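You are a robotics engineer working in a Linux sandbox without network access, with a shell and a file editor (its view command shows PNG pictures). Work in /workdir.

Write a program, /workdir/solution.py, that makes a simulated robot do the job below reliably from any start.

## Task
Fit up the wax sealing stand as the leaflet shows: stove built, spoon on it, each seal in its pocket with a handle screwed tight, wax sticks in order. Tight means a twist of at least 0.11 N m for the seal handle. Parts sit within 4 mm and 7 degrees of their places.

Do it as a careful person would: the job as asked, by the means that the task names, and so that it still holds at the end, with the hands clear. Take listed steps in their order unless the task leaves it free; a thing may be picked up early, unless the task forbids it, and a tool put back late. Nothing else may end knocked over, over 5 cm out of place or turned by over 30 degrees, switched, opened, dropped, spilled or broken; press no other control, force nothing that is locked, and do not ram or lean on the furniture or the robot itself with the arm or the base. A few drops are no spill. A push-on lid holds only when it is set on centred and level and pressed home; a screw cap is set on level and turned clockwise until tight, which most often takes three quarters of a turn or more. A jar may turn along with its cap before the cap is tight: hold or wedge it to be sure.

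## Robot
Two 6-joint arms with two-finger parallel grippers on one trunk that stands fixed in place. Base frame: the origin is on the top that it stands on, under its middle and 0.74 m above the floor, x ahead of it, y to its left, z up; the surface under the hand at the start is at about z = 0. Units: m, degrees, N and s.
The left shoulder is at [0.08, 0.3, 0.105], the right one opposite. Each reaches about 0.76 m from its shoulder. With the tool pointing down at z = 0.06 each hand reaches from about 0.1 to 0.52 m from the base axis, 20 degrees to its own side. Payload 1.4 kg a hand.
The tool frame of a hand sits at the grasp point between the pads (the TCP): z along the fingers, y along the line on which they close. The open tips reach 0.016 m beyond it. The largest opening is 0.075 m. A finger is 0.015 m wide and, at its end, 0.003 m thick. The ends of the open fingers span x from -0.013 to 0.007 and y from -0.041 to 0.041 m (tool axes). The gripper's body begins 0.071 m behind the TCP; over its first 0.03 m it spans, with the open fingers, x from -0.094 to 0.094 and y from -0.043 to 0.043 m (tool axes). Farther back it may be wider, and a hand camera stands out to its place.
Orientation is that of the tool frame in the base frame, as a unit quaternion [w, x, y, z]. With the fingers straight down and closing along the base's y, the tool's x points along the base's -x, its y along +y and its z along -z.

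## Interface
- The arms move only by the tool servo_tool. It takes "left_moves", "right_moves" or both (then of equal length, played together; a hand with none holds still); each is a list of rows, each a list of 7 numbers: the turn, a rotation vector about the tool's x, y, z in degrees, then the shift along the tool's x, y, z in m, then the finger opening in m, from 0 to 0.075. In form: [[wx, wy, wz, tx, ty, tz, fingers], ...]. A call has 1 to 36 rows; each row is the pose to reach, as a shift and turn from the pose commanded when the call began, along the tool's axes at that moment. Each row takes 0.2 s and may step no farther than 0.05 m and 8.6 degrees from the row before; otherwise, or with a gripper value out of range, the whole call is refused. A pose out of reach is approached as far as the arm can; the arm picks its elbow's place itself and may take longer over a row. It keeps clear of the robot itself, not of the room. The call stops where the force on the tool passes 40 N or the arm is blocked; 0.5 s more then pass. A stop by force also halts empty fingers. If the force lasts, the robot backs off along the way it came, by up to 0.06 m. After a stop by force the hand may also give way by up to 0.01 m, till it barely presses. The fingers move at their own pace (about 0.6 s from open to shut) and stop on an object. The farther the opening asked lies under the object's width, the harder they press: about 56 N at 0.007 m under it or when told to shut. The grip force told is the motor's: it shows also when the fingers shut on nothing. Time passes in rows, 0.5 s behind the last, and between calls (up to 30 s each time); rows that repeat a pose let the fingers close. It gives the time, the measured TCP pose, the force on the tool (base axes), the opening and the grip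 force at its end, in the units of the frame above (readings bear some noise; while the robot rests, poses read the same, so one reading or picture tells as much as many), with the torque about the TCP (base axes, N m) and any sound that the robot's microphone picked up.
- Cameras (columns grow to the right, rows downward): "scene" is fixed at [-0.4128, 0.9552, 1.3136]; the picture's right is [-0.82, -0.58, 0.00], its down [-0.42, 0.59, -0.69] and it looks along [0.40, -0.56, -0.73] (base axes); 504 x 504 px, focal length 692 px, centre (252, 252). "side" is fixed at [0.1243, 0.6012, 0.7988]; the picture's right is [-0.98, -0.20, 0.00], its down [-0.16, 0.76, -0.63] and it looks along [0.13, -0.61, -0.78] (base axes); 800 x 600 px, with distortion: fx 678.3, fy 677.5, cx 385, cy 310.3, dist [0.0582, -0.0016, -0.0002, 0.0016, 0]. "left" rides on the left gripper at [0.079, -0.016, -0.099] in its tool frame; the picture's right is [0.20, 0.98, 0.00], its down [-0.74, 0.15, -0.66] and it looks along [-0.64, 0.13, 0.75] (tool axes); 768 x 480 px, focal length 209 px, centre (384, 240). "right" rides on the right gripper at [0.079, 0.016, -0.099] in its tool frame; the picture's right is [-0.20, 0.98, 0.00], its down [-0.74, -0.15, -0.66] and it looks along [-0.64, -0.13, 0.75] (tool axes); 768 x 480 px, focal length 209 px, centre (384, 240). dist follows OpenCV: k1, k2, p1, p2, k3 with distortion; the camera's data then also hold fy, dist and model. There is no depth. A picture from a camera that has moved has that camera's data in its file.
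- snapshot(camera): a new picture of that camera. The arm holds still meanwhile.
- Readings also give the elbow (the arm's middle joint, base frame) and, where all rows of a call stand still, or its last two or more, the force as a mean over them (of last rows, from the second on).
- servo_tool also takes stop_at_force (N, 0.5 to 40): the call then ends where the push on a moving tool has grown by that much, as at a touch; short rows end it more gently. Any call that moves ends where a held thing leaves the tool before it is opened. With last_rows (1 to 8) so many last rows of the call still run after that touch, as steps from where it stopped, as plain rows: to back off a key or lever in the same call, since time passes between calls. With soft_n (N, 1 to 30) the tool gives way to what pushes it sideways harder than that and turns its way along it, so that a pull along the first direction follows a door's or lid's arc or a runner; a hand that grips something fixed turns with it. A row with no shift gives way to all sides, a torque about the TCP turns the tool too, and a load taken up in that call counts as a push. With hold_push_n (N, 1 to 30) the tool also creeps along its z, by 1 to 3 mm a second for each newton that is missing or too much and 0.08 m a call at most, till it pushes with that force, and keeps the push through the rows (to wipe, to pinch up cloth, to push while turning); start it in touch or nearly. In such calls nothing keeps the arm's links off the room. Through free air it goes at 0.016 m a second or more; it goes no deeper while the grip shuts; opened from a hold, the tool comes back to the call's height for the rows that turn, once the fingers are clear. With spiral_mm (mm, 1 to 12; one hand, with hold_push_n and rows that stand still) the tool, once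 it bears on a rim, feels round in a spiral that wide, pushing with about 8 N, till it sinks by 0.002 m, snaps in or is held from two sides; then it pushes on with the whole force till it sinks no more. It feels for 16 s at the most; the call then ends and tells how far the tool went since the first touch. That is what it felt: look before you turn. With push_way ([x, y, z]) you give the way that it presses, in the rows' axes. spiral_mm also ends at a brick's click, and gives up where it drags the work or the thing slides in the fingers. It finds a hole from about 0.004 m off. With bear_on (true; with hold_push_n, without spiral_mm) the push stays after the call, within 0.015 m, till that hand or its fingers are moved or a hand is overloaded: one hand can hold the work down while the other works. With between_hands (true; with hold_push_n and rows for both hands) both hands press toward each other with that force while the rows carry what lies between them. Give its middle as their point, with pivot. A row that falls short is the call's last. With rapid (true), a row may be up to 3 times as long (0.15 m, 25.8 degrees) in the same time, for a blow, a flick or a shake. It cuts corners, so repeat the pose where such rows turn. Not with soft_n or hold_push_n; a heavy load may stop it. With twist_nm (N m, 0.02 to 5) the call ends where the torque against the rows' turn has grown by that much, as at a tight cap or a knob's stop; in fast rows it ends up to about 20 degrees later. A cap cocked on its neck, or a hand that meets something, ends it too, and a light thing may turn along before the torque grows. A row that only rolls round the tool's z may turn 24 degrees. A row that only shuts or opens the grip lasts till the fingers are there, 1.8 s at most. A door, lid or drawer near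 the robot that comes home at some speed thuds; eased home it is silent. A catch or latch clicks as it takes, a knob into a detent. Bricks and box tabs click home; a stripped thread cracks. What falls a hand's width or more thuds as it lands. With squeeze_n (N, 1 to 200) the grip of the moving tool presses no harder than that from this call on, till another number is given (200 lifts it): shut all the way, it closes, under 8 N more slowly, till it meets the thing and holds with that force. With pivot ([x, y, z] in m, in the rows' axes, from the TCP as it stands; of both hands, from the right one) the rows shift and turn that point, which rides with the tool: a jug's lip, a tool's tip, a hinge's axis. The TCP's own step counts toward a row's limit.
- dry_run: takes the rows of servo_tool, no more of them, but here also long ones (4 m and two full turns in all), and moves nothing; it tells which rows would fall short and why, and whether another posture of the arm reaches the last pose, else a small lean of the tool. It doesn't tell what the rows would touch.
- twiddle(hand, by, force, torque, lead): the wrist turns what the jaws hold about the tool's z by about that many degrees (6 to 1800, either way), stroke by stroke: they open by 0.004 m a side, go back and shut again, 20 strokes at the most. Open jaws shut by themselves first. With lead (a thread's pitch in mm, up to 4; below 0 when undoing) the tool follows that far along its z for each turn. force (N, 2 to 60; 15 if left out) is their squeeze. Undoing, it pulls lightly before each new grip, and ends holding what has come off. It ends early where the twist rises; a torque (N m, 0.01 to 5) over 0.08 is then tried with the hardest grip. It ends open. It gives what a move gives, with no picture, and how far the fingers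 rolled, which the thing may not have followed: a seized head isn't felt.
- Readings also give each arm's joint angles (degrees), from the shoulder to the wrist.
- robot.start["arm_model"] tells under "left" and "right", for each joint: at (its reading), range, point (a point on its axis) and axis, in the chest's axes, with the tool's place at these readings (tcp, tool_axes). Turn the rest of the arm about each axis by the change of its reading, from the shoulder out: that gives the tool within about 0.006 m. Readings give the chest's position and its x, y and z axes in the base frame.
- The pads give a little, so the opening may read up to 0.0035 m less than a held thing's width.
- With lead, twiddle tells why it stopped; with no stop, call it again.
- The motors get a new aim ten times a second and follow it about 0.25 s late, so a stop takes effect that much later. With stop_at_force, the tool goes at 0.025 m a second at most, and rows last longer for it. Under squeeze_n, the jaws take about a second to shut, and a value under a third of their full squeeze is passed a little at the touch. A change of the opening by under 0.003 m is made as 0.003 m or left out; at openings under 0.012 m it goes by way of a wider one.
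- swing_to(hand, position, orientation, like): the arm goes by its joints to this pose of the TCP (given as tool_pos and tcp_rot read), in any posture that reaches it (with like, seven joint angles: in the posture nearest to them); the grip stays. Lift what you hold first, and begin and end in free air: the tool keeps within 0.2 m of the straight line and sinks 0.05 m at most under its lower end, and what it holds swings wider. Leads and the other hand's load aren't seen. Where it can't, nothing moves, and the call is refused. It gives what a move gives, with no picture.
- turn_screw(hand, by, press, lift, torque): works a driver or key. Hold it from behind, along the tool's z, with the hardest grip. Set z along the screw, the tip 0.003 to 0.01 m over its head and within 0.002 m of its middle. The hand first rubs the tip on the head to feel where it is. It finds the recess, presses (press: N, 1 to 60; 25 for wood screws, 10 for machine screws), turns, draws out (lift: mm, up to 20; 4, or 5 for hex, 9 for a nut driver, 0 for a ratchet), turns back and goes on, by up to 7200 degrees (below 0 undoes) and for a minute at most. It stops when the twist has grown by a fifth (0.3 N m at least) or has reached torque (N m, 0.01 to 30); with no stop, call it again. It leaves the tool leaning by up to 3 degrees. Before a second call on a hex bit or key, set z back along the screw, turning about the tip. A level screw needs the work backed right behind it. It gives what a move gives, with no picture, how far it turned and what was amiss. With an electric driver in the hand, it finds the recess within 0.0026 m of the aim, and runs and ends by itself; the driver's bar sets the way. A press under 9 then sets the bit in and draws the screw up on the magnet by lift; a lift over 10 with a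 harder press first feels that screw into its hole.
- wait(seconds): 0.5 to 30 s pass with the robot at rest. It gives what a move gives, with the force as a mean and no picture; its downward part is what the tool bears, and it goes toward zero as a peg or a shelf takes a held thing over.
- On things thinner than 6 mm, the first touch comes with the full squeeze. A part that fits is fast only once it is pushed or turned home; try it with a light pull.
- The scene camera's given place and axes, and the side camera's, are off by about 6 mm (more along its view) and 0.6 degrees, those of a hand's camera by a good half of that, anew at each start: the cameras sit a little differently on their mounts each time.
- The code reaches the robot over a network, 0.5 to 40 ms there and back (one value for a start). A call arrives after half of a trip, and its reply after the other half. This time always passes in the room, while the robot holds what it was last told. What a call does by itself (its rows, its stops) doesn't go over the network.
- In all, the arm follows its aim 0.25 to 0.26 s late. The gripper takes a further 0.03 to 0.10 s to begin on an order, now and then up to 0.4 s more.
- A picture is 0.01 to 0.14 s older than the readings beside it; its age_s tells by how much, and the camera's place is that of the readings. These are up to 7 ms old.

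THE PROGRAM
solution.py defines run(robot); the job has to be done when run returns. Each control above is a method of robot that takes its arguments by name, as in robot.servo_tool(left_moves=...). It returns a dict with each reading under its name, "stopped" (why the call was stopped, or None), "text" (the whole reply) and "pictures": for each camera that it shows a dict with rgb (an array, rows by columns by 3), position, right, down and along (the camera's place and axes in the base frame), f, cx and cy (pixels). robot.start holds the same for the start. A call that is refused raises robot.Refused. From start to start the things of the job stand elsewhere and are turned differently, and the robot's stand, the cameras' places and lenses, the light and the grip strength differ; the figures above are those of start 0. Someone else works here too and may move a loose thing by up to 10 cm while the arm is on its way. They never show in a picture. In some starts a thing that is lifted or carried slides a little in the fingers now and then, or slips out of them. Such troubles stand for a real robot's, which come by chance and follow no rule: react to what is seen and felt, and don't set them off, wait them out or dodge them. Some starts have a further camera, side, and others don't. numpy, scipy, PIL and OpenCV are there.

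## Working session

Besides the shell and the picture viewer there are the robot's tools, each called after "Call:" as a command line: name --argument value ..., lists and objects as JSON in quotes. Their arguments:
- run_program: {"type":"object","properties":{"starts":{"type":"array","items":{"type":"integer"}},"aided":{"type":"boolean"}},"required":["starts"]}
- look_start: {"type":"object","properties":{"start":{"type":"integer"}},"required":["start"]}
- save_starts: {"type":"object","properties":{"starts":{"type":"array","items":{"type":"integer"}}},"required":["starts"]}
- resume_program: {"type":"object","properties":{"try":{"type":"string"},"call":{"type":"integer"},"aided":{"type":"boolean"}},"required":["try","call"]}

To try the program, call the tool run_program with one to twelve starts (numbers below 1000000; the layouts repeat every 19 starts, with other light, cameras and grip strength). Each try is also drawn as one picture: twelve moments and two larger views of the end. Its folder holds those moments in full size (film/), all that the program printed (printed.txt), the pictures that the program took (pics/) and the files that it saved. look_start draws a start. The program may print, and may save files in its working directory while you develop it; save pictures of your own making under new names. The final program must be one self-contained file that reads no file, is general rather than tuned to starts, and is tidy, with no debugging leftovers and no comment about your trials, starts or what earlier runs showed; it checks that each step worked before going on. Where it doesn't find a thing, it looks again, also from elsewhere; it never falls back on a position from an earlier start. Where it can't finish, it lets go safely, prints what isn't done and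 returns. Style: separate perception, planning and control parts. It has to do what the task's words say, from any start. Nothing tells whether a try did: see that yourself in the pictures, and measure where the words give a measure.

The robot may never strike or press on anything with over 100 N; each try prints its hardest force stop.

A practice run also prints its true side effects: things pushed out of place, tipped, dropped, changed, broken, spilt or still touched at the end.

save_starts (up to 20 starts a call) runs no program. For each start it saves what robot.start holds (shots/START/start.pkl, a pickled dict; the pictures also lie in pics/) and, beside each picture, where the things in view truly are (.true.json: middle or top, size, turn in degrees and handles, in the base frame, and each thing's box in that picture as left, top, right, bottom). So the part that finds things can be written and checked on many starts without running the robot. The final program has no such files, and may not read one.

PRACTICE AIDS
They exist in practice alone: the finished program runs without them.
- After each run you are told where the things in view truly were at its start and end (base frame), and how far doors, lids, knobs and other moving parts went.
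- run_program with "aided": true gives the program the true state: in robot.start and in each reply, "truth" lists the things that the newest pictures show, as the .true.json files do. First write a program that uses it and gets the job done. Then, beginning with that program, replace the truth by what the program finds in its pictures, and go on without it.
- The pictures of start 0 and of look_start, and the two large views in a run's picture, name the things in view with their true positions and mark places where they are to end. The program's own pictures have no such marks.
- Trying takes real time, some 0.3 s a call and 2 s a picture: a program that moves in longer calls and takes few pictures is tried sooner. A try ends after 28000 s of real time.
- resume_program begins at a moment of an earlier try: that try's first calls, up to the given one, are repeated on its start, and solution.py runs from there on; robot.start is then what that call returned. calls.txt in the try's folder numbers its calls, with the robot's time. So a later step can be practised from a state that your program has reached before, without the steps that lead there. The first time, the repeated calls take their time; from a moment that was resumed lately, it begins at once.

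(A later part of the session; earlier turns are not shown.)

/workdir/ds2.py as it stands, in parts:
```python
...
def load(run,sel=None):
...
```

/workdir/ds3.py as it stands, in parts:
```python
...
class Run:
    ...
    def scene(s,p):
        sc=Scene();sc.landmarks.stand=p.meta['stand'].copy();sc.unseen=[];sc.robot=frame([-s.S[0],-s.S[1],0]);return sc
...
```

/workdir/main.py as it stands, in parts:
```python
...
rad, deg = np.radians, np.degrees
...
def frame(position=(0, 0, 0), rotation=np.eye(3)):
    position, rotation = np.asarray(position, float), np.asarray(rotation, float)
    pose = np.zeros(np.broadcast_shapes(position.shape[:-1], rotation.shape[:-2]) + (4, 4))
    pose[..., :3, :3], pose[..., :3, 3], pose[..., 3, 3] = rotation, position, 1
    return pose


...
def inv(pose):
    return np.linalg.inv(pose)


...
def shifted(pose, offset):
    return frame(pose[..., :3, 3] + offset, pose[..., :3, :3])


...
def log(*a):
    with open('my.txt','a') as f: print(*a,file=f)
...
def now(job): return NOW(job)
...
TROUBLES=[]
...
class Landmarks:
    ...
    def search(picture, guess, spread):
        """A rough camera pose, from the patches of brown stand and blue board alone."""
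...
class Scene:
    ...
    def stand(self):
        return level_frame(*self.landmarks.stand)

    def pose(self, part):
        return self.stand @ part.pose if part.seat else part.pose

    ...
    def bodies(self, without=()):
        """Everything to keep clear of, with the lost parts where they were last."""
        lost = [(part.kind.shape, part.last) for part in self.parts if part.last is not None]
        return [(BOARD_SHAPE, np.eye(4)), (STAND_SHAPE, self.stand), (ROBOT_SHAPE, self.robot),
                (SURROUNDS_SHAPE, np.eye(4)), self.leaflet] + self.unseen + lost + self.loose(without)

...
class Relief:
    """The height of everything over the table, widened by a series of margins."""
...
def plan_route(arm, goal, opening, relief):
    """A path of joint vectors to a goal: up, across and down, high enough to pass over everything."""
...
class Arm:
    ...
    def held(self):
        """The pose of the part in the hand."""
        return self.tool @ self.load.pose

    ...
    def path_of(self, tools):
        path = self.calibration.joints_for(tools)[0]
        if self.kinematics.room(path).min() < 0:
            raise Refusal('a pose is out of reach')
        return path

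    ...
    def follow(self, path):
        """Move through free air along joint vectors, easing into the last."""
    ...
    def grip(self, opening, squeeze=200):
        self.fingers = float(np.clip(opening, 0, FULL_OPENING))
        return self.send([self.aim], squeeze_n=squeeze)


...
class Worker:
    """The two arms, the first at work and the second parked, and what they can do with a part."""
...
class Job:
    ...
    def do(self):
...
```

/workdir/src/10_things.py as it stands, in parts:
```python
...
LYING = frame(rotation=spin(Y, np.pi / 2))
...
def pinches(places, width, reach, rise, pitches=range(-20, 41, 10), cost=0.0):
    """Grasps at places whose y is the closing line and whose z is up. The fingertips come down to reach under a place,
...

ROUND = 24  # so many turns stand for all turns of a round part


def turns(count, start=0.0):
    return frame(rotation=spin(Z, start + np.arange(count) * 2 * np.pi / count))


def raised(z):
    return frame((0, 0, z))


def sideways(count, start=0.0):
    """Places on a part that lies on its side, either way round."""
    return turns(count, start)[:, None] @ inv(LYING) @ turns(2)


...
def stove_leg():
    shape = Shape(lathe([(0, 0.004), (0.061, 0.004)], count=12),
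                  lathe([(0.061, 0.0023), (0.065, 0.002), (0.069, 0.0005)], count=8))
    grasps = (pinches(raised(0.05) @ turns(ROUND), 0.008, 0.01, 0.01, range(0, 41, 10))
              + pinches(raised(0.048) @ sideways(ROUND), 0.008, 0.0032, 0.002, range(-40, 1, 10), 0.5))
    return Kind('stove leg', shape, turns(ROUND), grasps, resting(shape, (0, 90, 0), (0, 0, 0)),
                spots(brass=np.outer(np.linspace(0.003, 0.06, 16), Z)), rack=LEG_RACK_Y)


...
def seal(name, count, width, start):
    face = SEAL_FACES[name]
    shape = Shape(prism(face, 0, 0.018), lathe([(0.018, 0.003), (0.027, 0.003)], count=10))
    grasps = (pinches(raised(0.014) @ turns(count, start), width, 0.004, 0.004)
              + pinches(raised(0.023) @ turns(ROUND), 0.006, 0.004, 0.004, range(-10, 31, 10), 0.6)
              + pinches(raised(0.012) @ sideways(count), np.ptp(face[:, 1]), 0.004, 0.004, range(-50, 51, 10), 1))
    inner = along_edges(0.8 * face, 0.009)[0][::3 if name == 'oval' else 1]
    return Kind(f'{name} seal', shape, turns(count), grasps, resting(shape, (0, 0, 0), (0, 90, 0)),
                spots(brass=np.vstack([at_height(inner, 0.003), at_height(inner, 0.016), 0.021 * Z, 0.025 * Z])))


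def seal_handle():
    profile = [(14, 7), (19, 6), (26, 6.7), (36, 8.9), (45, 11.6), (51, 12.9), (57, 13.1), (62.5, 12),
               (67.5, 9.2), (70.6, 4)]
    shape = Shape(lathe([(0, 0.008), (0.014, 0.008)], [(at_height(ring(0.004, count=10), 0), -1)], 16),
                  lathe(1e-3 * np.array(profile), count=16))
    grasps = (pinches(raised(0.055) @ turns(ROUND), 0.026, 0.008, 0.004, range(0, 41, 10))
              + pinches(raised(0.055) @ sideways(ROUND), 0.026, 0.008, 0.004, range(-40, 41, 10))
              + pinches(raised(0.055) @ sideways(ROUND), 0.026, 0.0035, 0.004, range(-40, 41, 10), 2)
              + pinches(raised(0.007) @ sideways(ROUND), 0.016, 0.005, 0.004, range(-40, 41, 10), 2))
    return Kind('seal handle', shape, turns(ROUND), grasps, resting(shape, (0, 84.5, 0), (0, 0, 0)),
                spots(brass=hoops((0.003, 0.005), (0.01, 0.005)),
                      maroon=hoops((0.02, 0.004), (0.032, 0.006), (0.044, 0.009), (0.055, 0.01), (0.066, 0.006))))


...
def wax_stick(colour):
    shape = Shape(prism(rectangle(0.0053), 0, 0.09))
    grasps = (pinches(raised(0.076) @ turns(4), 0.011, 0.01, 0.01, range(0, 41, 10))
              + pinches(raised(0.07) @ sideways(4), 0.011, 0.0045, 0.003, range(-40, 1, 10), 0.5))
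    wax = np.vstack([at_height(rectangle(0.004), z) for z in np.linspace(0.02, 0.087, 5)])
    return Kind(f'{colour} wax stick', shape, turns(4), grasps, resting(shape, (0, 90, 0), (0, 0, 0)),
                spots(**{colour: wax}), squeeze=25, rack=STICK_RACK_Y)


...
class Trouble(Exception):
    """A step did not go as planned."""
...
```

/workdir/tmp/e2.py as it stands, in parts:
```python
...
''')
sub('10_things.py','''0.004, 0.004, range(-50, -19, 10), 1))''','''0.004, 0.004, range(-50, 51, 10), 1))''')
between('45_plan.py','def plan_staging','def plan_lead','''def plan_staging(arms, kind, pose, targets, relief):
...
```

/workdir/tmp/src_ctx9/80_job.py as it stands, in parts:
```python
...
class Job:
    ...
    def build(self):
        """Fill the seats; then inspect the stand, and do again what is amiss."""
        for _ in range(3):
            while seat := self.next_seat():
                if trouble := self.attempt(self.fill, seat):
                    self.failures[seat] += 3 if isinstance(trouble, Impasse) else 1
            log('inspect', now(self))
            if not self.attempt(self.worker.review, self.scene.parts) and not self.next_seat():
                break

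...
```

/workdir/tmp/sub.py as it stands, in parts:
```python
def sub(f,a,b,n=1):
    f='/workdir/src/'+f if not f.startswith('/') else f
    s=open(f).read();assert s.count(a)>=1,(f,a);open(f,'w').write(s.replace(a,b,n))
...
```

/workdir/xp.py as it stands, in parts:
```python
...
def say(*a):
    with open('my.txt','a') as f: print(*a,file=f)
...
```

```bash
cd /workdir && cat tmp/o1.txt | tail -8; for r in 019_start52 022_start41 018_start3 018_start4; do echo == $r; grep -A14 "STOP.*left the tool" runs/$r/my.txt | grep -E "STOP|seek" | cut -c1-200; done; grep -h -i -E "slip|slid" runs/02[0-2]*/printed.txt | head; ls runs/022_start41
```

```text
oval seal 10 cell [ -91. -103.   19.] axis -77 FAIL 3s
oval seal 0 cell [ -58. -129.   49.] axis -77 Sr3.8(t0) Dr1.1(30) 4s
hexagon seal 6 cell [  92. -163.   22.] axis 93 Sr2.2(t90) Sr5.3(t0) Dr1.2(30) 7s
hexagon seal 3 cell [-52. -60.  52.] axis 0 Sr2.2(t90) Sl3.2(t0) Dr1.6(30) 7s
hexagon seal 0 cell [  55. -169.   22.] axis 17 Sr3.9(t90) Sr6.6(t0) Dr1.2(30) 7s
square seal 6 cell [ 34. -48.  50.] axis 159 Sr4.0(t0) Dr1.2(30) 3s
oval seal 12 cell [ -80. -171.   19.] axis -162 Sr3.2(t90) Sr3.8(t0) Dr1.1(20) 7s
oval seal 6 cell [ -58. -207.   19.] axis 8 FAIL 3s
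== 019_start52
  STOP stopped in row 15 (left hand): the held thing left the tool; the commanded pose is now the measured one 0.0 [-1.5  0.9 -2.5]
 seek 0.13 [('blue wax stick', array([-75., 195.,  54.]), '(-75 195 54 y-135 t0)')]
== 022_start41
  STOP stopped in row 5 (left hand): the held thing left the tool; the commanded pose is now the measured one 0.0 [ 0.4 -0.3 -1.6]
 seek 0.13 [('blue wax stick', array([-114.,  278.,   14.]), '(-115 278 15 y-90 t90)')]
== 018_start3
  STOP stopped in row 5 (right hand): the held thing left the tool; the commanded pose is now the measured one | time_s: 381.6
  STOP stopped in row 9 (right hand): the held thing left the tool; the commanded pose is now the measured one | time_s: 421.4
  STOP stopped in row 19 (left hand): the held thing left the tool; the commanded pose is now the measured one | time_s: 902.0
  STOP stopped in row 6 (right hand): the held thing left the tool; the commanded pose is now the measured one | time_s: 1616.9
 seek 0.13 [('seal handle', array([ -26., -227.,   21.]), '(-26 -227 20 y72 t84)')]
== 018_start4
  STOP stopped in row 5 (right hand): the held thing left the tool; the commanded pose is now the measured one | time_s: 322.1
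 seek 0.13 [('hexagon seal', array([  76., -173.,   22.]), '(76 -173 23 y-18 t0)')]
  STOP stopped in row 8 (left hand): the held thing left the tool; the commanded pose is now the measured one | time_s: 2075.9
 seek 0.13 [('blue wax stick', array([-83., 200.,  14.]), '(-83 186 15 y125 t90)')]
  STOP stopped in row 28 (left hand): the held thing left the tool; the commanded pose is now the measured one | time_s: 2121.7
 seek 0.13 [('blue wax stick', array([-142.,  315.,   14.]), '(-142 315 15 y-180 t90)')]
calls.txt
film
film.png
log.pkl
moves.txt
my.txt
pics
pics.pkl
printed.txt
solution.py
```

```bash
cd /workdir && cat > tmp/e3.py <<'EOF'
from sub import *
sub('10_things.py','''def raised(z):
    return frame((0, 0, z))
''','''def raised(z):
    return frame(np.multiply.outer(z, Z))
''')
sub('10_things.py','''def sideways(count, start=0.0):
    """Places on a part that lies on its side, either way round."""
    return turns(count, start)[:, None] @ inv(LYING) @ turns(2)
''','''def sideways(heights, count):
    """Places on the axis of a part that lies on one of so many sides, either way round."""
    return raised(heights)[..., None, None, :, :] @ turns(count)[:, None] @ inv(LYING) @ turns(2)
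''')
sub('10_things.py','''              + pinches(raised(0.048) @ sideways(ROUND), 0.008, 0.0032, 0.002, range(-40, 1, 10), 0.5))''',
'''              + pinches(sideways(0.048, ROUND), 0.008, 0.0032, 0.002, range(-40, 1, 10), 0.5)
              + pinches(sideways([0.003, 0.018, 0.033, 0.048, 0.058], ROUND), 0.008, 0.0025, 0.002, ANY_PITCH, 2))''')
sub('10_things.py','''              + pinches(raised(0.012) @ sideways(count), np.ptp(face[:, 1]), 0.004, 0.004, range(-50, 51, 10), 1))''',
'''              + pinches(sideways(0.012, count), np.ptp(face[:, 1]), 0.004, 0.004, range(-50, 51, 10), 1)
              + pinches(sideways(0.0135, count) @ turns(1, rad(90)), 0.027, 0.005, 0.003, ANY_PITCH, 2))''')
sub('10_things.py','raised(0.055) @ sideways(ROUND)','sideways(0.055, ROUND)',2)
sub('10_things.py','raised(0.007) @ sideways(ROUND)','sideways(0.007, ROUND)')
sub('10_things.py','''              + pinches(raised(0.07) @ sideways(4), 0.011, 0.0045, 0.003, range(-40, 1, 10), 0.5))''',
'''              + pinches(sideways(0.07, 4), 0.011, 0.0045, 0.003, range(-40, 1, 10), 0.5)
              + pinches(sideways(np.linspace(0.005, 0.085, 6), 4), 0.011, 0.002, 0.003, ANY_PITCH, 2))''')
sub('10_things.py','''ROUND = 24  # so many turns stand for all turns of a round part
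''','''ROUND = 24  # so many turns stand for all turns of a round part
ANY_PITCH = range(-30, 31, 15)
''')
EOF
cd tmp && ../py e3.py && cd .. && ./build.sh; (timeout 550 ./py tmp/rnddrop.py stick 1 30 > tmp/o1.txt 2>&1 &) ; timeout 550 ./py tmp/rnddrop.py leg 2 30 > tmp/o2.txt 2>&1; sleep 5; cat tmp/o1.txt tmp/o2.txt
```

```text
green wax stick 3 cell [-26.  76.  44.] axis 39 Sr3.0(t90) Dl3.0(50) 1s
red wax stick 6 cell [-29. 165.  14.] axis 166 Dr4.2(60) 0s
blue wax stick 1 cell [-24.  25.  44.] axis -42 Sl5.2(t90) Dl3.0(60) 0s
green wax stick 1 cell [ 59. 290.  14.] axis 6 Sl4.2(t90) Dl2.9(60) 0s
green wax stick 10 cell [-40. 156.  14.] axis 175 Dr5.5(60) 0s
blue wax stick 3 cell [-68. 174.  14.] axis -38 Sl2.7(t90) Dr3.0(50) 0s
green wax stick 10 cell [ 56. 237.  14.] axis 15 Sl5.2(t90) Dl3.0(50) 1s
green wax stick 0 cell [-24. 103.  44.] axis -136 Dl3.9(70) 0s
green wax stick 3 cell [ -7. 176.  14.] axis 1 FAIL 2s
green wax stick 6 cell [ -5. 161.  14.] axis 19 FAIL 2s
red wax stick 0 cell [-23. 161.  14.] axis 17 Sl6.1(t90) Dl3.0(60) 1s
green wax stick 3 cell [ 23. 159.  14.] axis 14 Sl5.2(t90) Dl3.0(50) 1s
blue wax stick 10 cell [-27. 313.  14.] axis 171 Sl2.5(t90) Dl3.0(60) 1s
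blue wax stick 1 cell [-60. 154.  14.] axis 5 Sl2.8(t90) Dr3.2(50) 1s
blue wax stick 12 cell [-40. 166.  14.] axis 152 Dr4.2(70) 0s
green wax stick 1 cell [ 59. 302.  14.] axis -162 Sl3.4(t90) Dl2.9(60) 1s
blue wax stick 6 cell [-46. 157.  14.] axis 173 Dr4.4(60) 0s
blue wax stick 10 cell [-61. 208.  14.] axis 41 Sl3.0(t90) Dl3.1(60) 0s
green wax stick 0 cell [-38. 166.  14.] axis -22 Sl6.4(t90) Dl3.1(60) 1s
red wax stick 0 cell [ 55. 320.  14.] axis -134 Sl2.9(t90) Dl3.0(50) 1s
red wax stick 1 cell [-24. 226.  14.] axis 174 Sl3.1(t90) Dl2.7(50) 0s
blue wax stick 10 cell [-46. 289.  14.] axis -154 Sl2.5(t90) Dl3.0(60) 1s
green wax stick 1 cell [-26. 166.  14.] axis 13 FAIL 1s
green wax stick 1 cell [-26. 164.  14.] axis -168 FAIL 1s
red wax stick 10 cell [  5. 236.  14.] axis 12 FAIL 1s
red wax stick 0 cell [ 10. 233.  14.] axis 1 FAIL 2s
red wax stick 12 cell [ -8. 234.  14.] axis -174 FAIL 2s
green wax stick 12 cell [ 46. 235.  14.] axis -175 Sl4.3(t90) Dr3.1(60) 1s
red wax stick 10 cell [ 13. 302.  14.] axis -11 Sl3.9(t90) Dl3.4(70) 1s
blue wax stick 3 cell [-70. 247.  14.] axis 165 Sl3.1(t90) Dr3.0(50) 0s
stick {1: 18, 0: 5, 'FAIL': 7}
stove leg 12 cell [-22. 104.  43.] axis -119 Sr4.1(t90) Dr3.2(50) 1s
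stove leg 0 cell [ 9. 85. 43.] axis 23 Sl3.9(t90) Dl2.9(60) 1s
stove leg 10 cell [ 32. 101.  43.] axis -24 Sl4.7(t90) Dl2.8(60) 1s
stove leg 6 cell [ 80. 141.  13.] axis 128 FAIL 9s
stove leg 10 cell [35. 86. 43.] axis -24 Sl4.5(t90) Dl3.5(60) 1s
stove leg 6 cell [16. 94. 43.] axis -148 Dl3.3(60) 0s
stove leg 0 cell [ 67. 172.  13.] axis 5 Sl4.3(t90) Dl2.7(60) 1s
stove leg 6 cell [-11.  77.  43.] axis -13 Sr3.7(t90) Dr2.9(60) 1s
stove leg 3 cell [-15.  99.  43.] axis -89 Sl4.3(t90) Dl3.5(50) 1s
stove leg 1 cell [33. 79. 43.] axis 2 Sl4.3(t90) Dr3.6(50) 1s
stove leg 0 cell [24. 97. 43.] axis -172 Sl5.0(t90) Dl2.9(60) 1s
stove leg 10 cell [-20.  96.  43.] axis 171 Dr4.1(60) 0s
stove leg 12 cell [-4. 40. 43.] axis 68 Sr4.3(t90) Dr2.7(60) 1s
stove leg 10 cell [ 5. 97. 43.] axis -17 Sl4.3(t90) Dr2.7(60) 1s
stove leg 1 cell [41. 77. 43.] axis 7 Sl4.5(t90) Dl3.5(50) 1s
stove leg 10 cell [ 37. 157.  13.] axis -27 Sl4.3(t90) Dr2.7(60) 1s
stove leg 10 cell [ 44. 146.  13.] axis -175 FAIL 7s
stove leg 0 cell [33. 82. 43.] axis 164 Dr5.0(60) 0s
stove leg 6 cell [11. 86. 43.] axis 41 Sr4.3(t90) Dr2.9(60) 1s
stove leg 0 cell [ -7. 160.  13.] axis -149 FAIL 7s
stove leg 0 cell [ 20. 146.  13.] axis -4 FAIL 8s
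stove leg 1 cell [15. 81. 43.] axis -14 Sl4.3(t90) Dl2.8(50) 1s
stove leg 6 cell [ 54. 230.  13.] axis 20 FAIL 7s
stove leg 10 cell [  2. 108.  43.] axis -26 Sl4.2(t90) Dr2.7(60) 1s
stove leg 3 cell [ 35. 231.  13.] axis -0 FAIL 6s
stove leg 10 cell [-44. 172.  13.] axis 21 Sl4.3(t90) Dr3.4(50) 1s
stove leg 0 cell [13. 95. 43.] axis 6 Sr4.8(t90) Dl2.7(60) 1s
stove leg 10 cell [-19. 163.  13.] axis 7 Sl4.4(t90) Dr2.8(60) 1s
stove leg 12 cell [ -2. 163.  13.] axis 165 Dl5.0(60) 0s
stove leg 3 cell [17. 80. 43.] axis -1 Sr4.7(t90) Dl2.9(60) 1s
leg {1: 20, 'FAIL': 6, 0: 4}
```

```bash
cd /workdir && cat > tmp/e4.py <<'EOF'
from sub import *
sub('80_job.py','''        """Fill the seats; then inspect the stand, and do again what is amiss."""
        for _ in range(3):
            while seat''','''        """Fill the seats; then inspect the stand, and do again what is amiss."""
        for _ in range(3):
            while seat''')
sub('80_job.py','''            log('inspect', now(self))
''','''            log('inspect', now(self))
            self.failures.clear()
''')
EOF
cd tmp && ../py e4.py && cd .. && ./build.sh; (timeout 550 ./py tmp/rnddrop.py seal 1 40 > tmp/o1.txt 2>&1 &) ; timeout 550 ./py tmp/rnddrop.py handle 2 30 > tmp/o2.txt 2>&1; sleep 200; grep -E "FAIL|^seal |^handle" tmp/o1.txt tmp/o2.txt; wc -l tmp/o1.txt
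```

```text
tmp/o1.txt:square seal 6 cell [ 81. -19.  20.] axis 107 FAIL 3s
tmp/o2.txt:seal handle 12 cell [  47. -199.   20.] axis -32 Dr3.1(70) 0s
tmp/o2.txt:seal handle 1 cell [ -28. -198.   20.] axis 24 Dr5.1(80) 0s
tmp/o2.txt:seal handle 3 cell [   6. -311.   20.] axis -25 Dr3.0(80) 0s
tmp/o2.txt:seal handle 6 cell [  24. -233.   20.] axis 127 Dr2.1(60) 0s
tmp/o2.txt:seal handle 10 cell [ -20. -174.   20.] axis 35 Sr3.7(t84) Dr1.5(60) 3s
tmp/o2.txt:seal handle 1 cell [ -30. -175.   20.] axis 35 Sr3.6(t84) Dr1.4(60) 3s
tmp/o2.txt:seal handle 12 cell [  23. -196.   20.] axis -154 Dr1.6(50) 0s
tmp/o2.txt:seal handle 12 cell [   3. -220.   20.] axis -13 Dr3.4(70) 0s
tmp/o2.txt:seal handle 0 cell [ -17. -198.   20.] axis 48 Sr1.1(t84) Dr1.4(60) 3s
tmp/o2.txt:seal handle 3 cell [ -55. -120.   49.] axis 135 Dr1.5(60) 0s
tmp/o2.txt:seal handle 0 cell [   3. -179.   20.] axis -90 Dr1.6(70) 0s
tmp/o2.txt:seal handle 3 cell [   9. -196.   20.] axis 139 Dr2.2(50) 0s
tmp/o2.txt:seal handle 12 cell [ -25. -173.   20.] axis 27 Sr3.5(t84) Dr1.3(60) 3s
tmp/o2.txt:seal handle 1 cell [ -19. -170.   20.] axis -164 Dr2.1(50) 0s
tmp/o2.txt:seal handle 6 cell [ -82. -275.   20.] axis -99 Dr1.4(60) 0s
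tmp/o2.txt:seal handle 10 cell [  63. -193.   20.] axis 139 Dr2.7(60) 0s
tmp/o2.txt:seal handle 0 cell [ -50. -172.   20.] axis 55 Sr3.4(t84) Dr1.4(60) 3s
tmp/o2.txt:seal handle 0 cell [  30. -281.   20.] axis 51 Dr2.1(70) 0s
tmp/o2.txt:seal handle 0 cell [  19. -134.   50.] axis -168 Dr1.8(50) 0s
tmp/o2.txt:seal handle 6 cell [ -20. -255.   20.] axis -115 Dr1.6(70) 0s
tmp/o2.txt:seal handle 3 cell [ -20. -174.   20.] axis 138 Dr5.5(50) 0s
tmp/o2.txt:seal handle 12 cell [  42. -135.   50.] axis -16 Dr3.3(80) 0s
tmp/o2.txt:seal handle 0 cell [ -29. -222.   20.] axis 10 Dr2.1(80) 0s
tmp/o2.txt:seal handle 3 cell [-100. -307.   20.] axis 162 Dr2.1(60) 0s
tmp/o2.txt:seal handle 0 cell [  17. -342.   20.] axis 107 Dr1.8(70) 0s
tmp/o2.txt:seal handle 10 cell [  20. -282.   20.] axis -62 Dr2.2(70) 0s
tmp/o2.txt:seal handle 12 cell [  19. -188.   20.] axis -50 Dr2.1(70) 0s
tmp/o2.txt:seal handle 12 cell [ -11. -210.   20.] axis 151 Dr1.8(50) 0s
tmp/o2.txt:seal handle 6 cell [ -64. -311.   20.] axis 52 Dr2.0(70) 0s
tmp/o2.txt:seal handle 10 cell [ -16. -185.   20.] axis -175 Dr1.8(50) 0s
tmp/o2.txt:handle {0: 25, 1: 5}
37 tmp/o1.txt
```

```bash
cd /workdir && cat solution.py dev.py; cat tmp/audit.py
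```

```text
import sys,os; sys.path.insert(0,'/workdir')
from xp import *
@wrapped
def run(robot):
    Job(robot).do()
import pickle, time, copy
class Logged:
    """logs every call; pictures are left out (they are in pics/)"""
    def __init__(s,robot): s._r=robot; s.log=[('start',{},robot.start)]; s.start=robot.start; s.Refused=robot.Refused
    def __getattr__(s,n):
        f=getattr(s._r,n)
        def g(**k):
            r=f(**k); q=dict(r); q['wall']=time.time()
            if 'pictures' in q: q['pictures']={c:{a:b for a,b in p.items() if a!='rgb'} for c,p in r['pictures'].items()}
            s.log.append((n,k,q)); return r
        return g
    def save(s): pickle.dump(s.log,open('log.pkl','wb'))
import sys,re,glob
for d in sorted(sum([glob.glob(f'/workdir/runs/{a}') for a in sys.argv[1:]],[])):
    L=open(d+'/my.txt').read().split('\n');print('==',d.split('/')[-1],[l for l in L if l.startswith('END')]);cur='';hov=0
    c=lambda l:re.sub(r' +',' ',l).replace('-0.0','0')[:150]
    for i,l in enumerate(L):
        if re.match(r'\S.* (left|right) \d',l): cur=l.split(' left')[0].split(' right')[0];hov=0
        f=None
        if l.startswith('  hover'):
            hov+=1
            if hov>1: f='again'
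        if re.search('TROUBLE|STOP|refused|staging|seated False|Traceback|Error',l): f='!'
        if l.startswith('    track') and int(l.split()[-2])>=20 and float(l.split()[-1])<.42: f='weak'
        if l.startswith('   WITNESS'):
            v=[float(x) for x in l.split(']')[1].split('|')[0].split()];a=[float(x) for x in l.split('|')[1].split()[:3]]
            if max(map(abs,v))>2 or max(map(abs,a))>2.5 or ' WITNESS 1' in l: f='slid'
        m=re.search(r'T\((\S+) (\S+) (\S+) t(\d+)/(\d+)\)',l)
        if m and 'plate' not in cur and max(abs(float(x)) for x in m.groups()[:3])>2: f='off'
        if l.startswith('  pick 0 ') and not L[i+1].startswith('    track'):
            v=[float(x) for x in l.split('|')[0].split()[2:]]
            if sum(x*x for x in v)>2.2**2: f='miss'
        if l.startswith('   stroke') and not L[i+1].startswith('   stroke') and float(l.split('[')[0].split()[-1])<.2: f='twist'
        if f: print(' ',i+1,f,cur[:12],c(l))
```

```bash
cd /workdir && cat > tmp/stress_solution.py <<'EOF'
import sys,os,re; sys.path.insert(0,'/workdir')
from xp import *
m=re.search(r'start(\d+)',os.getcwd());N=int(m[1]) if m else 0
say('cwd',os.getcwd())
if N>=1000:
    rng=np.random.default_rng(N)
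    DROP=[{'tea light','square seal','melting spoon','red wax stick'},{'stove leg','hexagon seal','seal handle','green wax stick'},{'stove plate','oval seal','melting spoon','blue wax stick'},{'stove leg','square seal','hexagon seal','oval seal'}][N%4]
    _ins=main.Worker.insert
    def insert(s,arm,seat,turn):
        if seat.kind.name in DROP:
            DROP.remove(seat.kind.name)
            T=shifted(s.scene.stand@seat.pose@turn,(seat.depth+.012)*Z)@inv(arm.load.pose)
            path=plan_route(arm,arm.path_of(T),arm.fingers,Relief(s.scene.bodies()))
            arm.follow(path[:max(2,int(len(path)*rng.uniform(.15,.75)))])
            say('INJECT drop',seat.kind.name,arm.held[:3,3]*1e3)
            sq=seat.kind.squeeze;arm.grip(arm.opening+.012);arm.grip(0,sq)
            raise Trouble('injected drop')
        return _ins(s,arm,seat,turn)
    main.Worker.insert=insert
    def cap(job):
        TROUBLES.append(1)
        if len(TROUBLES)>=16 or float(main.now(job).split('/')[0])>2800: raise RuntimeError('dev cap')
    main.dev_cap=cap
@wrapped
def run(robot):
    Job(robot).do()
EOF
cp tmp/stress_solution.py solution.py; python3 -c "print([(n,n%19,n%4) for n in range(1000,1020)])"
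```

```text
[(1000, 12, 0), (1001, 13, 1), (1002, 14, 2), (1003, 15, 3), (1004, 16, 0), (1005, 17, 1), (1006, 18, 2), (1007, 0, 3), (1008, 1, 0), (1009, 2, 1), (1010, 3, 2), (1011, 4, 3), (1012, 5, 0), (1013, 6, 1), (1014, 7, 2), (1015, 8, 3), (1016, 9, 0), (1017, 10, 1), (1018, 11, 2), (1019, 12, 3)]
```

Call:
run_program --starts '[38,39,43,40,1011,1012,1013,1014]' --aided true

```text
start 38: the program ran to its end; ended at 1445 s after 746 calls; force stops 0; side effects: none; picture: runs/023_start38/film.png
truly, at the start (base frame, m): tea light middle [0.249, 0.32, 0.016], turned -78.0 degrees; stove leg middle [0.327, 0.19, 0.044], turned -90.0 degrees; stove leg middle [0.372, 0.19, 0.044], turned -90.0 degrees; stove leg middle [0.417, 0.19, 0.044], turned -90.0 degrees; stove plate middle [0.158, 0.071, 0.013], turned -123.0 degrees; melting spoon middle [0.125, -0.116, 0.011], turned -111.0 degrees; square seal middle [0.294, -0.182, 0.023], turned 8.0 degrees; hexagon seal middle [0.448, -0.206, 0.023], turned 130.0 degrees; oval seal middle [0.285, -0.228, 0.023], turned 86.0 degrees; sealing wax stick middle [0.372, 0.255, 0.054], turned -90.0 degrees; sealing wax stick middle [0.417, 0.255, 0.054], turned -90.0 degrees; sealing wax stick middle [0.327, 0.255, 0.054], turned -90.0 degrees; seal handle middle [0.424, -0.344, 0.02], turned 30.0 degrees; seal handle middle [0.47, -0.294, 0.016], turned -48.0 degrees; seal handle middle [0.265, -0.371, 0.02], turned -54.0 degrees; sealing stand middle [0.357, -0.01, 0.051], turned -90.0 degrees
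truly, at the end (base frame, m): tea light middle [0.382, 0.03, 0.04], turned -73.0 degrees; stove leg middle [0.405, 0.043, 0.054], turned -97.0 degrees; stove leg middle [0.382, 0.003, 0.054], turned -122.0 degrees; stove leg middle [0.359, 0.043, 0.054], turned -111.0 degrees; stove plate middle [0.381, 0.023, 0.085], turned -90.0 degrees; melting spoon middle [0.381, 0.073, 0.088], turned -90.0 degrees; square seal middle [0.393, -0.05, 0.045], turned -2.0 degrees; hexagon seal middle [0.393, -0.116, 0.045], turned 147.0 degrees; oval seal middle [0.325, -0.083, 0.045], turned 87.0 degrees; sealing wax stick middle [0.313, 0.102, 0.064], turned -90.0 degrees; sealing wax stick middle [0.313, 0.062, 0.064], turned -90.0 degrees; sealing wax stick middle [0.313, 0.022, 0.064], turned -90.0 degrees; seal handle middle [0.393, -0.116, 0.085], turned -166.0 degrees; seal handle middle [0.325, -0.083, 0.085], turned -137.0 degrees; seal handle middle [0.393, -0.05, 0.085], turned 125.0 degrees; sealing stand middle [0.357, -0.01, 0.051], turned -90.0 degrees
Trouble: the stove plate is not where it was.
Trouble: the melting spoon is not where it was.
The stand is fitted up.

start 39: the program ran to its end; ended at 1380 s after 752 calls; force stops 0; side effects: none; picture: runs/023_start39/film.png
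truly, at the start (base frame, m): tea light middle [0.244, 0.298, 0.016], turned 16.0 degrees; stove leg middle [0.377, 0.24, 0.044], turned -90.0 degrees; stove leg middle [0.422, 0.24, 0.044], turned -90.0 degrees; stove leg middle [0.467, 0.24, 0.044], turned -90.0 degrees; stove plate middle [0.169, 0.055, 0.011], turned -57.0 degrees; melting spoon middle [0.286, 0.18, 0.016], turned 105.0 degrees; square seal middle [0.492, -0.175, 0.023], turned -112.0 degrees; hexagon seal middle [0.357, -0.14, 0.023], turned -150.0 degrees; oval seal middle [0.309, -0.152, 0.023], turned 70.0 degrees; sealing wax stick middle [0.422, 0.305, 0.054], turned -90.0 degrees; sealing wax stick middle [0.467, 0.305, 0.054], turned -90.0 degrees; sealing wax stick middle [0.377, 0.305, 0.054], turned -90.0 degrees; seal handle middle [0.398, -0.285, 0.021], turned -71.0 degrees; seal handle middle [0.366, -0.186, 0.021], turned 148.0 degrees; seal handle middle [0.324, -0.204, 0.021], turned -70.0 degrees; sealing stand middle [0.407, 0.04, 0.051], turned -90.0 degrees
truly, at the end (base frame, m): tea light middle [0.432, 0.08, 0.04], turned -57.0 degrees; stove leg middle [0.455, 0.093, 0.054], turned -111.0 degrees; stove leg middle [0.432, 0.053, 0.054], turned -119.0 degrees; stove leg middle [0.409, 0.093, 0.054], turned -124.0 degrees; stove plate middle [0.438, 0.084, 0.085], turned 29.0 degrees; melting spoon middle [0.431, 0.122, 0.088], turned -90.0 degrees; square seal middle [0.443, 0.0, 0.045], turned -92.0 degrees; hexagon seal middle [0.443, -0.066, 0.045], turned -153.0 degrees; oval seal middle [0.375, -0.033, 0.045], turned 87.0 degrees; sealing wax stick middle [0.363, 0.152, 0.064], turned -90.0 degrees; sealing wax stick middle [0.363, 0.112, 0.064], turned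 -91.0 degrees; sealing wax stick middle [0.363, 0.072, 0.064], turned -90.0 degrees; seal handle middle [0.443, -0.066, 0.085], turned 55.0 degrees; seal handle middle [0.375, -0.033, 0.085], turned -112.0 degrees; seal handle middle [0.443, 0.0, 0.085], turned -127.0 degrees; blue work board middle [0.347, 0.04, 0.013], turned -90.0 degrees
Trouble: stopped in row 5 (right hand): the held thing left the tool; the commanded pose is now the measured one.
Trouble: the seal handle is not where it was.
Trouble: stopped in row 5 (right hand): the held thing left the tool; the commanded pose is now the measured one.
The stand is fitted up.

start 43: the program ran to its end; ended at 1274 s after 693 calls; force stops 0; side effects: none; picture: runs/023_start43/film.png
truly, at the start (base frame, m): tea light middle [0.21, 0.222, 0.016], turned 115.0 degrees; stove leg middle [0.377, 0.14, 0.044], turned -90.0 degrees; stove leg middle [0.422, 0.14, 0.044], turned -90.0 degrees; stove leg middle [0.467, 0.14, 0.044], turned -90.0 degrees; stove plate middle [0.19, -0.011, 0.013], turned 125.0 degrees; melting spoon middle [0.226, 0.116, 0.015], turned 1.0 degrees; square seal middle [0.414, -0.245, 0.023], turned 16.0 degrees; hexagon seal middle [0.494, -0.279, 0.023], turned 153.0 degrees; oval seal middle [0.297, -0.13, 0.023], turned 157.0 degrees; sealing wax stick middle [0.422, 0.205, 0.054], turned -90.0 degrees; sealing wax stick middle [0.467, 0.205, 0.054], turned -90.0 degrees; sealing wax stick middle [0.377, 0.205, 0.054], turned -90.0 degrees; seal handle middle [0.536, -0.306, 0.015], turned -137.0 degrees; seal handle middle [0.558, -0.355, 0.011], turned -145.0 degrees; seal handle middle [0.339, -0.421, 0.02], turned 72.0 degrees; sealing stand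 middle [0.407, -0.06, 0.051], turned -90.0 degrees
truly, at the end (base frame, m): tea light middle [0.429, -0.019, 0.04], turned 70.0 degrees; stove leg middle [0.452, -0.005, 0.054], turned -101.0 degrees; stove leg middle [0.43, -0.045, 0.054], turned -120.0 degrees; stove leg middle [0.406, -0.006, 0.054], turned -109.0 degrees; stove plate middle [0.423, -0.016, 0.085], turned 151.0 degrees; melting spoon middle [0.428, 0.024, 0.088], turned -89.0 degrees; square seal middle [0.441, -0.099, 0.045], turned -1.0 degrees; hexagon seal middle [0.442, -0.165, 0.045], turned 147.0 degrees; oval seal middle [0.373, -0.132, 0.045], turned 88.0 degrees; sealing wax stick middle [0.359, 0.053, 0.064], turned -89.0 degrees; sealing wax stick middle [0.359, 0.013, 0.064], turned -89.0 degrees; sealing wax stick middle [0.36, -0.027, 0.064], turned -90.0 degrees; seal handle middle [0.373, -0.132, 0.085], turned -18.0 degrees; seal handle middle [0.442, -0.165, 0.085], turned -141.0 degrees; seal handle middle [0.441, -0.099, 0.085], turned 155.0 degrees; sealing stand middle [0.405, -0.059, 0.051], turned -89.0 degrees
The stand is fitted up.

start 40: the program ran to its end; ended at 1665 s after 866 calls; force stops 0; side effects: none; picture: runs/023_start40/film.png
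truly, at the start (base frame, m): tea light middle [0.281, 0.291, 0.016], turned -112.0 degrees; stove leg middle [0.377, 0.24, 0.044], turned -90.0 degrees; stove leg middle [0.422, 0.24, 0.044], turned -90.0 degrees; stove leg middle [0.467, 0.24, 0.044], turned -90.0 degrees; stove plate middle [0.271, -0.162, 0.013], turned -65.0 degrees; melting spoon middle [0.199, 0.233, 0.015], turned 65.0 degrees; square seal middle [0.475, -0.136, 0.023], turned 170.0 degrees; hexagon seal middle [0.293, -0.081, 0.023], turned 64.0 degrees; oval seal middle [0.351, -0.143, 0.023], turned -19.0 degrees; sealing wax stick middle [0.422, 0.305, 0.054], turned -90.0 degrees; sealing wax stick middle [0.467, 0.305, 0.054], turned -90.0 degrees; sealing wax stick middle [0.377, 0.305, 0.054], turned -90.0 degrees; seal handle middle [0.396, -0.266, 0.02], turned 25.0 degrees; seal handle middle [0.323, -0.289, 0.02], turned -52.0 degrees; seal handle middle [0.368, -0.2, 0.02], turned 5.0 degrees; sealing stand middle [0.407, 0.04, 0.051], turned -90.0 degrees
truly, at the end (base frame, m): tea light middle [0.433, 0.08, 0.04], turned -147.0 degrees; stove leg middle [0.455, 0.094, 0.054], turned -105.0 degrees; stove leg middle [0.432, 0.054, 0.054], turned -113.0 degrees; stove leg middle [0.409, 0.093, 0.054], turned -130.0 degrees; stove plate middle [0.432, 0.073, 0.085], turned -90.0 degrees; melting spoon middle [0.431, 0.122, 0.088], turned -90.0 degrees; square seal middle [0.443, 0.0, 0.045], turned 178.0 degrees; hexagon seal middle [0.443, -0.066, 0.045], turned 27.0 degrees; oval seal middle [0.375, -0.033, 0.045], turned -93.0 degrees; sealing wax stick middle [0.363, 0.152, 0.064], turned -90.0 degrees; sealing wax stick middle [0.363, 0.113, 0.064], turned -90.0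 degrees; sealing wax stick middle [0.362, 0.072, 0.064], turned -90.0 degrees; seal handle middle [0.443, 0.0, 0.085], turned -164.0 degrees; seal handle middle [0.375, -0.033, 0.085], turned -116.0 degrees; seal handle middle [0.443, -0.066, 0.085], turned 177.0 degrees; blue work board middle [0.347, 0.04, 0.013], turned -90.0 degrees
Trouble: stopped in row 10 (left hand): the held thing left the tool; the commanded pose is now the measured one.
Trouble: the tea light has slipped out.
Trouble: stopped in row 6 (right hand): the held thing left the tool; the commanded pose is now the measured one.
Trouble: the red wax stick does not go in.
The stand is fitted up.

start 1011: the program ran to its end; ended at 1726 s after 955 calls; force stops 0; side effects: none; picture: runs/023_start1011/film.png
truly, at the start (base frame, m): tea light middle [0.232, 0.371, 0.016], turned -154.0 degrees; stove leg middle [0.377, 0.24, 0.044], turned -90.0 degrees; stove leg middle [0.422, 0.24, 0.044], turned -90.0 degrees; stove leg middle [0.467, 0.24, 0.044], turned -90.0 degrees; stove plate middle [0.231, 0.074, 0.013], turned -179.0 degrees; melting spoon middle [0.261, 0.18, 0.016], turned 12.0 degrees; square seal middle [0.3, -0.136, 0.023], turned 153.0 degrees; hexagon seal middle [0.487, -0.134, 0.023], turned -16.0 degrees; oval seal middle [0.299, 0.001, 0.023], turned 90.0 degrees; sealing wax stick middle [0.422, 0.305, 0.054], turned -90.0 degrees; sealing wax stick middle [0.467, 0.305, 0.054], turned -90.0 degrees; sealing wax stick middle [0.377, 0.305, 0.054], turned -90.0 degrees; seal handle middle [0.48, -0.311, 0.021], turned 112.0 degrees; seal handle middle [0.316, -0.239, 0.021], turned -94.0 degrees; seal handle middle [0.419, -0.329, 0.02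], turned 88.0 degrees; sealing stand middle [0.407, 0.04, 0.051], turned -90.0 degrees
truly, at the end (base frame, m): tea light middle [0.431, 0.08, 0.04], turned -163.0 degrees; stove leg middle [0.409, 0.094, 0.054], turned -61.0 degrees; stove leg middle [0.455, 0.093, 0.054], turned -107.0 degrees; stove leg middle [0.432, 0.054, 0.054], turned -118.0 degrees; stove plate middle [0.426, 0.083, 0.085], turned 150.0 degrees; melting spoon middle [0.432, 0.121, 0.088], turned -90.0 degrees; square seal middle [0.443, 0.0, 0.045], turned 88.0 degrees; hexagon seal middle [0.443, -0.066, 0.045], turned -33.0 degrees; oval seal middle [0.375, -0.033, 0.045], turned 87.0 degrees; sealing wax stick middle [0.362, 0.152, 0.064], turned -90.0 degrees; sealing wax stick middle [0.362, 0.112, 0.064], turned -91.0 degrees; sealing wax stick middle [0.363, 0.072, 0.064], turned -90.0 degrees; seal handle middle [0.375, -0.033, 0.085], turned -176.0 degrees; seal handle middle [0.443, -0.066, 0.085], turned -99.0 degrees; seal handle middle [0.443, 0.0, 0.085], turned -143.0 degrees; blue work board middle [0.347, 0.04, 0.013], turned -90.0 degrees
Trouble: injected drop.
Trouble: the hand does not get to the stove leg.
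Trouble: the hand does not get to the stove leg.
Trouble: the hand does not get to the stove leg.
Trouble: the hand does not get to the stove leg.
Trouble: injected drop.
Trouble: injected drop.
Trouble: injected drop.
Trouble: the seal handle is not where it was.
Trouble: the seal handle is not where it was.
The stand is fitted up.

start 1012: the program ran to its end; ended at 1484 s after 819 calls; force stops 0; side effects: none; picture: runs/023_start1012/film.png
truly, at the start (base frame, m): tea light middle [0.21, 0.222, 0.016], turned 115.0 degrees; stove leg middle [0.377, 0.14, 0.044], turned -90.0 degrees; stove leg middle [0.422, 0.14, 0.044], turned -90.0 degrees; stove leg middle [0.467, 0.14, 0.044], turned -90.0 degrees; stove plate middle [0.19, -0.011, 0.013], turned 125.0 degrees; melting spoon middle [0.226, 0.116, 0.015], turned 1.0 degrees; square seal middle [0.414, -0.245, 0.023], turned 16.0 degrees; hexagon seal middle [0.494, -0.279, 0.023], turned 153.0 degrees; oval seal middle [0.297, -0.13, 0.023], turned 157.0 degrees; sealing wax stick middle [0.422, 0.205, 0.054], turned -90.0 degrees; sealing wax stick middle [0.467, 0.205, 0.054], turned -90.0 degrees; sealing wax stick middle [0.377, 0.205, 0.054], turned -90.0 degrees; seal handle middle [0.536, -0.306, 0.015], turned -137.0 degrees; seal handle middle [0.558, -0.355, 0.011], turned -145.0 degrees; seal handle middle [0.339, -0.421, 0.02], turned 72.0 degrees; sealing stand middle [0.407, -0.06, 0.051], turned -90.0 degrees
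truly, at the end (base frame, m): tea light middle [0.431, -0.019, 0.04], turned 152.0 degrees; stove leg middle [0.454, -0.006, 0.054], turned -102.0 degrees; stove leg middle [0.431, -0.046, 0.054], turned -120.0 degrees; stove leg middle [0.408, -0.006, 0.054], turned -121.0 degrees; stove plate middle [0.425, -0.015, 0.085], turned 151.0 degrees; melting spoon middle [0.43, 0.025, 0.088], turned -89.0 degrees; square seal middle [0.442, -0.099, 0.045], turned -2.0 degrees; hexagon seal middle [0.443, -0.165, 0.045], turned 147.0 degrees; oval seal middle [0.374, -0.132, 0.045], turned 87.0 degrees; sealing wax stick middle [0.361, 0.053, 0.064], turned -90.0 degrees; sealing wax stick middle [0.361, 0.013, 0.064], turned -90.0 degrees; sealing wax stick middle [0.362, -0.027, 0.064], turned -91.0 degrees; seal handle middle [0.374, -0.132, 0.085], turned -18.0 degrees; seal handle middle [0.442, -0.165, 0.085], turned -162.0 degrees; seal handle middle [0.442, -0.099, 0.085], turned 155.0 degrees; sealing stand middle [0.406, -0.059, 0.051], turned -90.0 degrees
Trouble: injected drop.
Trouble: injected drop.
Trouble: stopped in row 26 (right hand): the held thing left the tool; the commanded pose is now the measured one.
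Trouble: injected drop.
Trouble: injected drop.
The stand is fitted up.

start 1013: the program ran to its end; ended at 1469 s after 804 calls; force stops 0; side effects: none; picture: runs/023_start1013/film.png
truly, at the start (base frame, m): tea light middle [0.23, -0.067, 0.016], turned -52.0 degrees; stove leg middle [0.327, 0.14, 0.044], turned -90.0 degrees; stove leg middle [0.372, 0.14, 0.044], turned -90.0 degrees; stove leg middle [0.417, 0.14, 0.044], turned -90.0 degrees; stove plate middle [0.145, -0.109, 0.013], turned 63.0 degrees; melting spoon middle [0.191, 0.07, 0.016], turned -162.0 degrees; square seal middle [0.453, -0.109, 0.023], turned -4.0 degrees; hexagon seal middle [0.449, -0.274, 0.023], turned 78.0 degrees; oval seal middle [0.274, -0.26, 0.023], turned -33.0 degrees; sealing wax stick middle [0.372, 0.205, 0.054], turned -90.0 degrees; sealing wax stick middle [0.417, 0.205, 0.054], turned -90.0 degrees; sealing wax stick middle [0.327, 0.205, 0.054], turned -90.0 degrees; seal handle middle [0.339, -0.285, 0.021], turned -139.0 degrees; seal handle middle [0.368, -0.4, 0.021], turned 46.0 degrees; seal handle middle [0.3, -0.387, 0.021], turned 75.0 degrees; sealing stand middle [0.357, -0.06, 0.051], turned -90.0 degrees
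truly, at the end (base frame, m): tea light middle [0.381, -0.019, 0.04], turned -57.0 degrees; stove leg middle [0.358, -0.006, 0.054], turned 57.0 degrees; stove leg middle [0.404, -0.006, 0.054], turned -93.0 degrees; stove leg middle [0.381, -0.046, 0.054], turned -126.0 degrees; stove plate middle [0.386, -0.016, 0.085], turned 30.0 degrees; melting spoon middle [0.381, 0.023, 0.088], turned -90.0 degrees; square seal middle [0.393, -0.099, 0.045], turned -2.0 degrees; hexagon seal middle [0.393, -0.165, 0.045], turned 87.0 degrees; oval seal middle [0.325, -0.132, 0.045], turned -93.0 degrees; sealing wax stick middle [0.312, 0.053, 0.064], turned -90.0 degrees; sealing wax stick middle [0.312, 0.013, 0.064], turned -90.0 degrees; sealing wax stick middle [0.312, -0.027, 0.064], turned 180.0 degrees; seal handle middle [0.393, -0.165, 0.085], turned -159.0 degrees; seal handle middle [0.393, -0.099, 0.085], turned -177.0 degrees; seal handle middle [0.325, -0.132, 0.085], turned -36.0 degrees; sealing stand middle [0.356, -0.059, 0.051], turned -90.0 degrees
Trouble: injected drop.
Trouble: injected drop.
Trouble: the seal handle is not where it was.
Trouble: injected drop.
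Trouble: injected drop.
Trouble: the green wax stick does not sit in its place.
The stand is fitted up.

start 1014: the program ran to its end; ended at 4148 s after 2703 calls; force stops 0; side effects: none; picture: runs/023_start1014/film.png
truly, at the start (base frame, m): tea light middle [0.224, 0.243, 0.016], turned 91.0 degrees; stove leg middle [0.377, 0.24, 0.044], turned -90.0 degrees; stove leg middle [0.422, 0.24, 0.044], turned -90.0 degrees; stove leg middle [0.467, 0.24, 0.044], turned -90.0 degrees; stove plate middle [0.205, -0.102, 0.013], turned -29.0 degrees; melting spoon middle [0.192, 0.06, 0.016], turned -95.0 degrees; square seal middle [0.502, -0.119, 0.023], turned 173.0 degrees; hexagon seal middle [0.449, -0.135, 0.023], turned -54.0 degrees; oval seal middle [0.299, -0.124, 0.023], turned 8.0 degrees; sealing wax stick middle [0.422, 0.305, 0.054], turned -90.0 degrees; sealing wax stick middle [0.467, 0.305, 0.054], turned -90.0 degrees; sealing wax stick middle [0.377, 0.305, 0.054], turned -90.0 degrees; seal handle middle [0.317, -0.276, 0.021], turned -166.0 degrees; seal handle middle [0.399, -0.319, 0.021], turned 145.0 degrees; seal handle middle [0.447, -0.253, 0.021], turned -48.0 degrees; sealing stand middle [0.407, 0.04, 0.051], turned -90.0 degrees
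truly, at the end (base frame, m): tea light middle [0.224, 0.243, 0.016], turned 91.0 degrees; stove leg middle [0.377, 0.24, 0.044], turned -90.0 degrees; stove leg middle [0.422, 0.24, 0.044], turned -90.0 degrees; stove leg middle [0.467, 0.24, 0.044], turned -90.0 degrees; stove plate middle [0.205, -0.102, 0.013], turned -29.0 degrees; melting spoon middle [0.192, 0.06, 0.016], turned -95.0 degrees; square seal middle [0.502, -0.119, 0.023], turned 173.0 degrees; hexagon seal middle [0.449, -0.135, 0.023], turned -54.0 degrees; oval seal middle [0.299, -0.124, 0.023], turned 8.0 degrees; sealing wax stick middle [0.422, 0.305, 0.054], turned -90.0 degrees; sealing wax stick middle [0.467, 0.305, 0.054], turned -90.0 degrees; sealing wax stick middle [0.377, 0.305, 0.054], turned -90.0 degrees; seal handle middle [0.317, -0.276, 0.021], turned -166.0 degrees; seal handle middle [0.399, -0.319, 0.021], turned 145.0 degrees; seal handle middle [0.447, -0.253, 0.021], turned -48.0 degrees; sealing stand middle [0.407, 0.04, 0.051], turned -90.0 degrees
Trouble: no tea light is to be found.
Trouble: no tea light is to be found.
```

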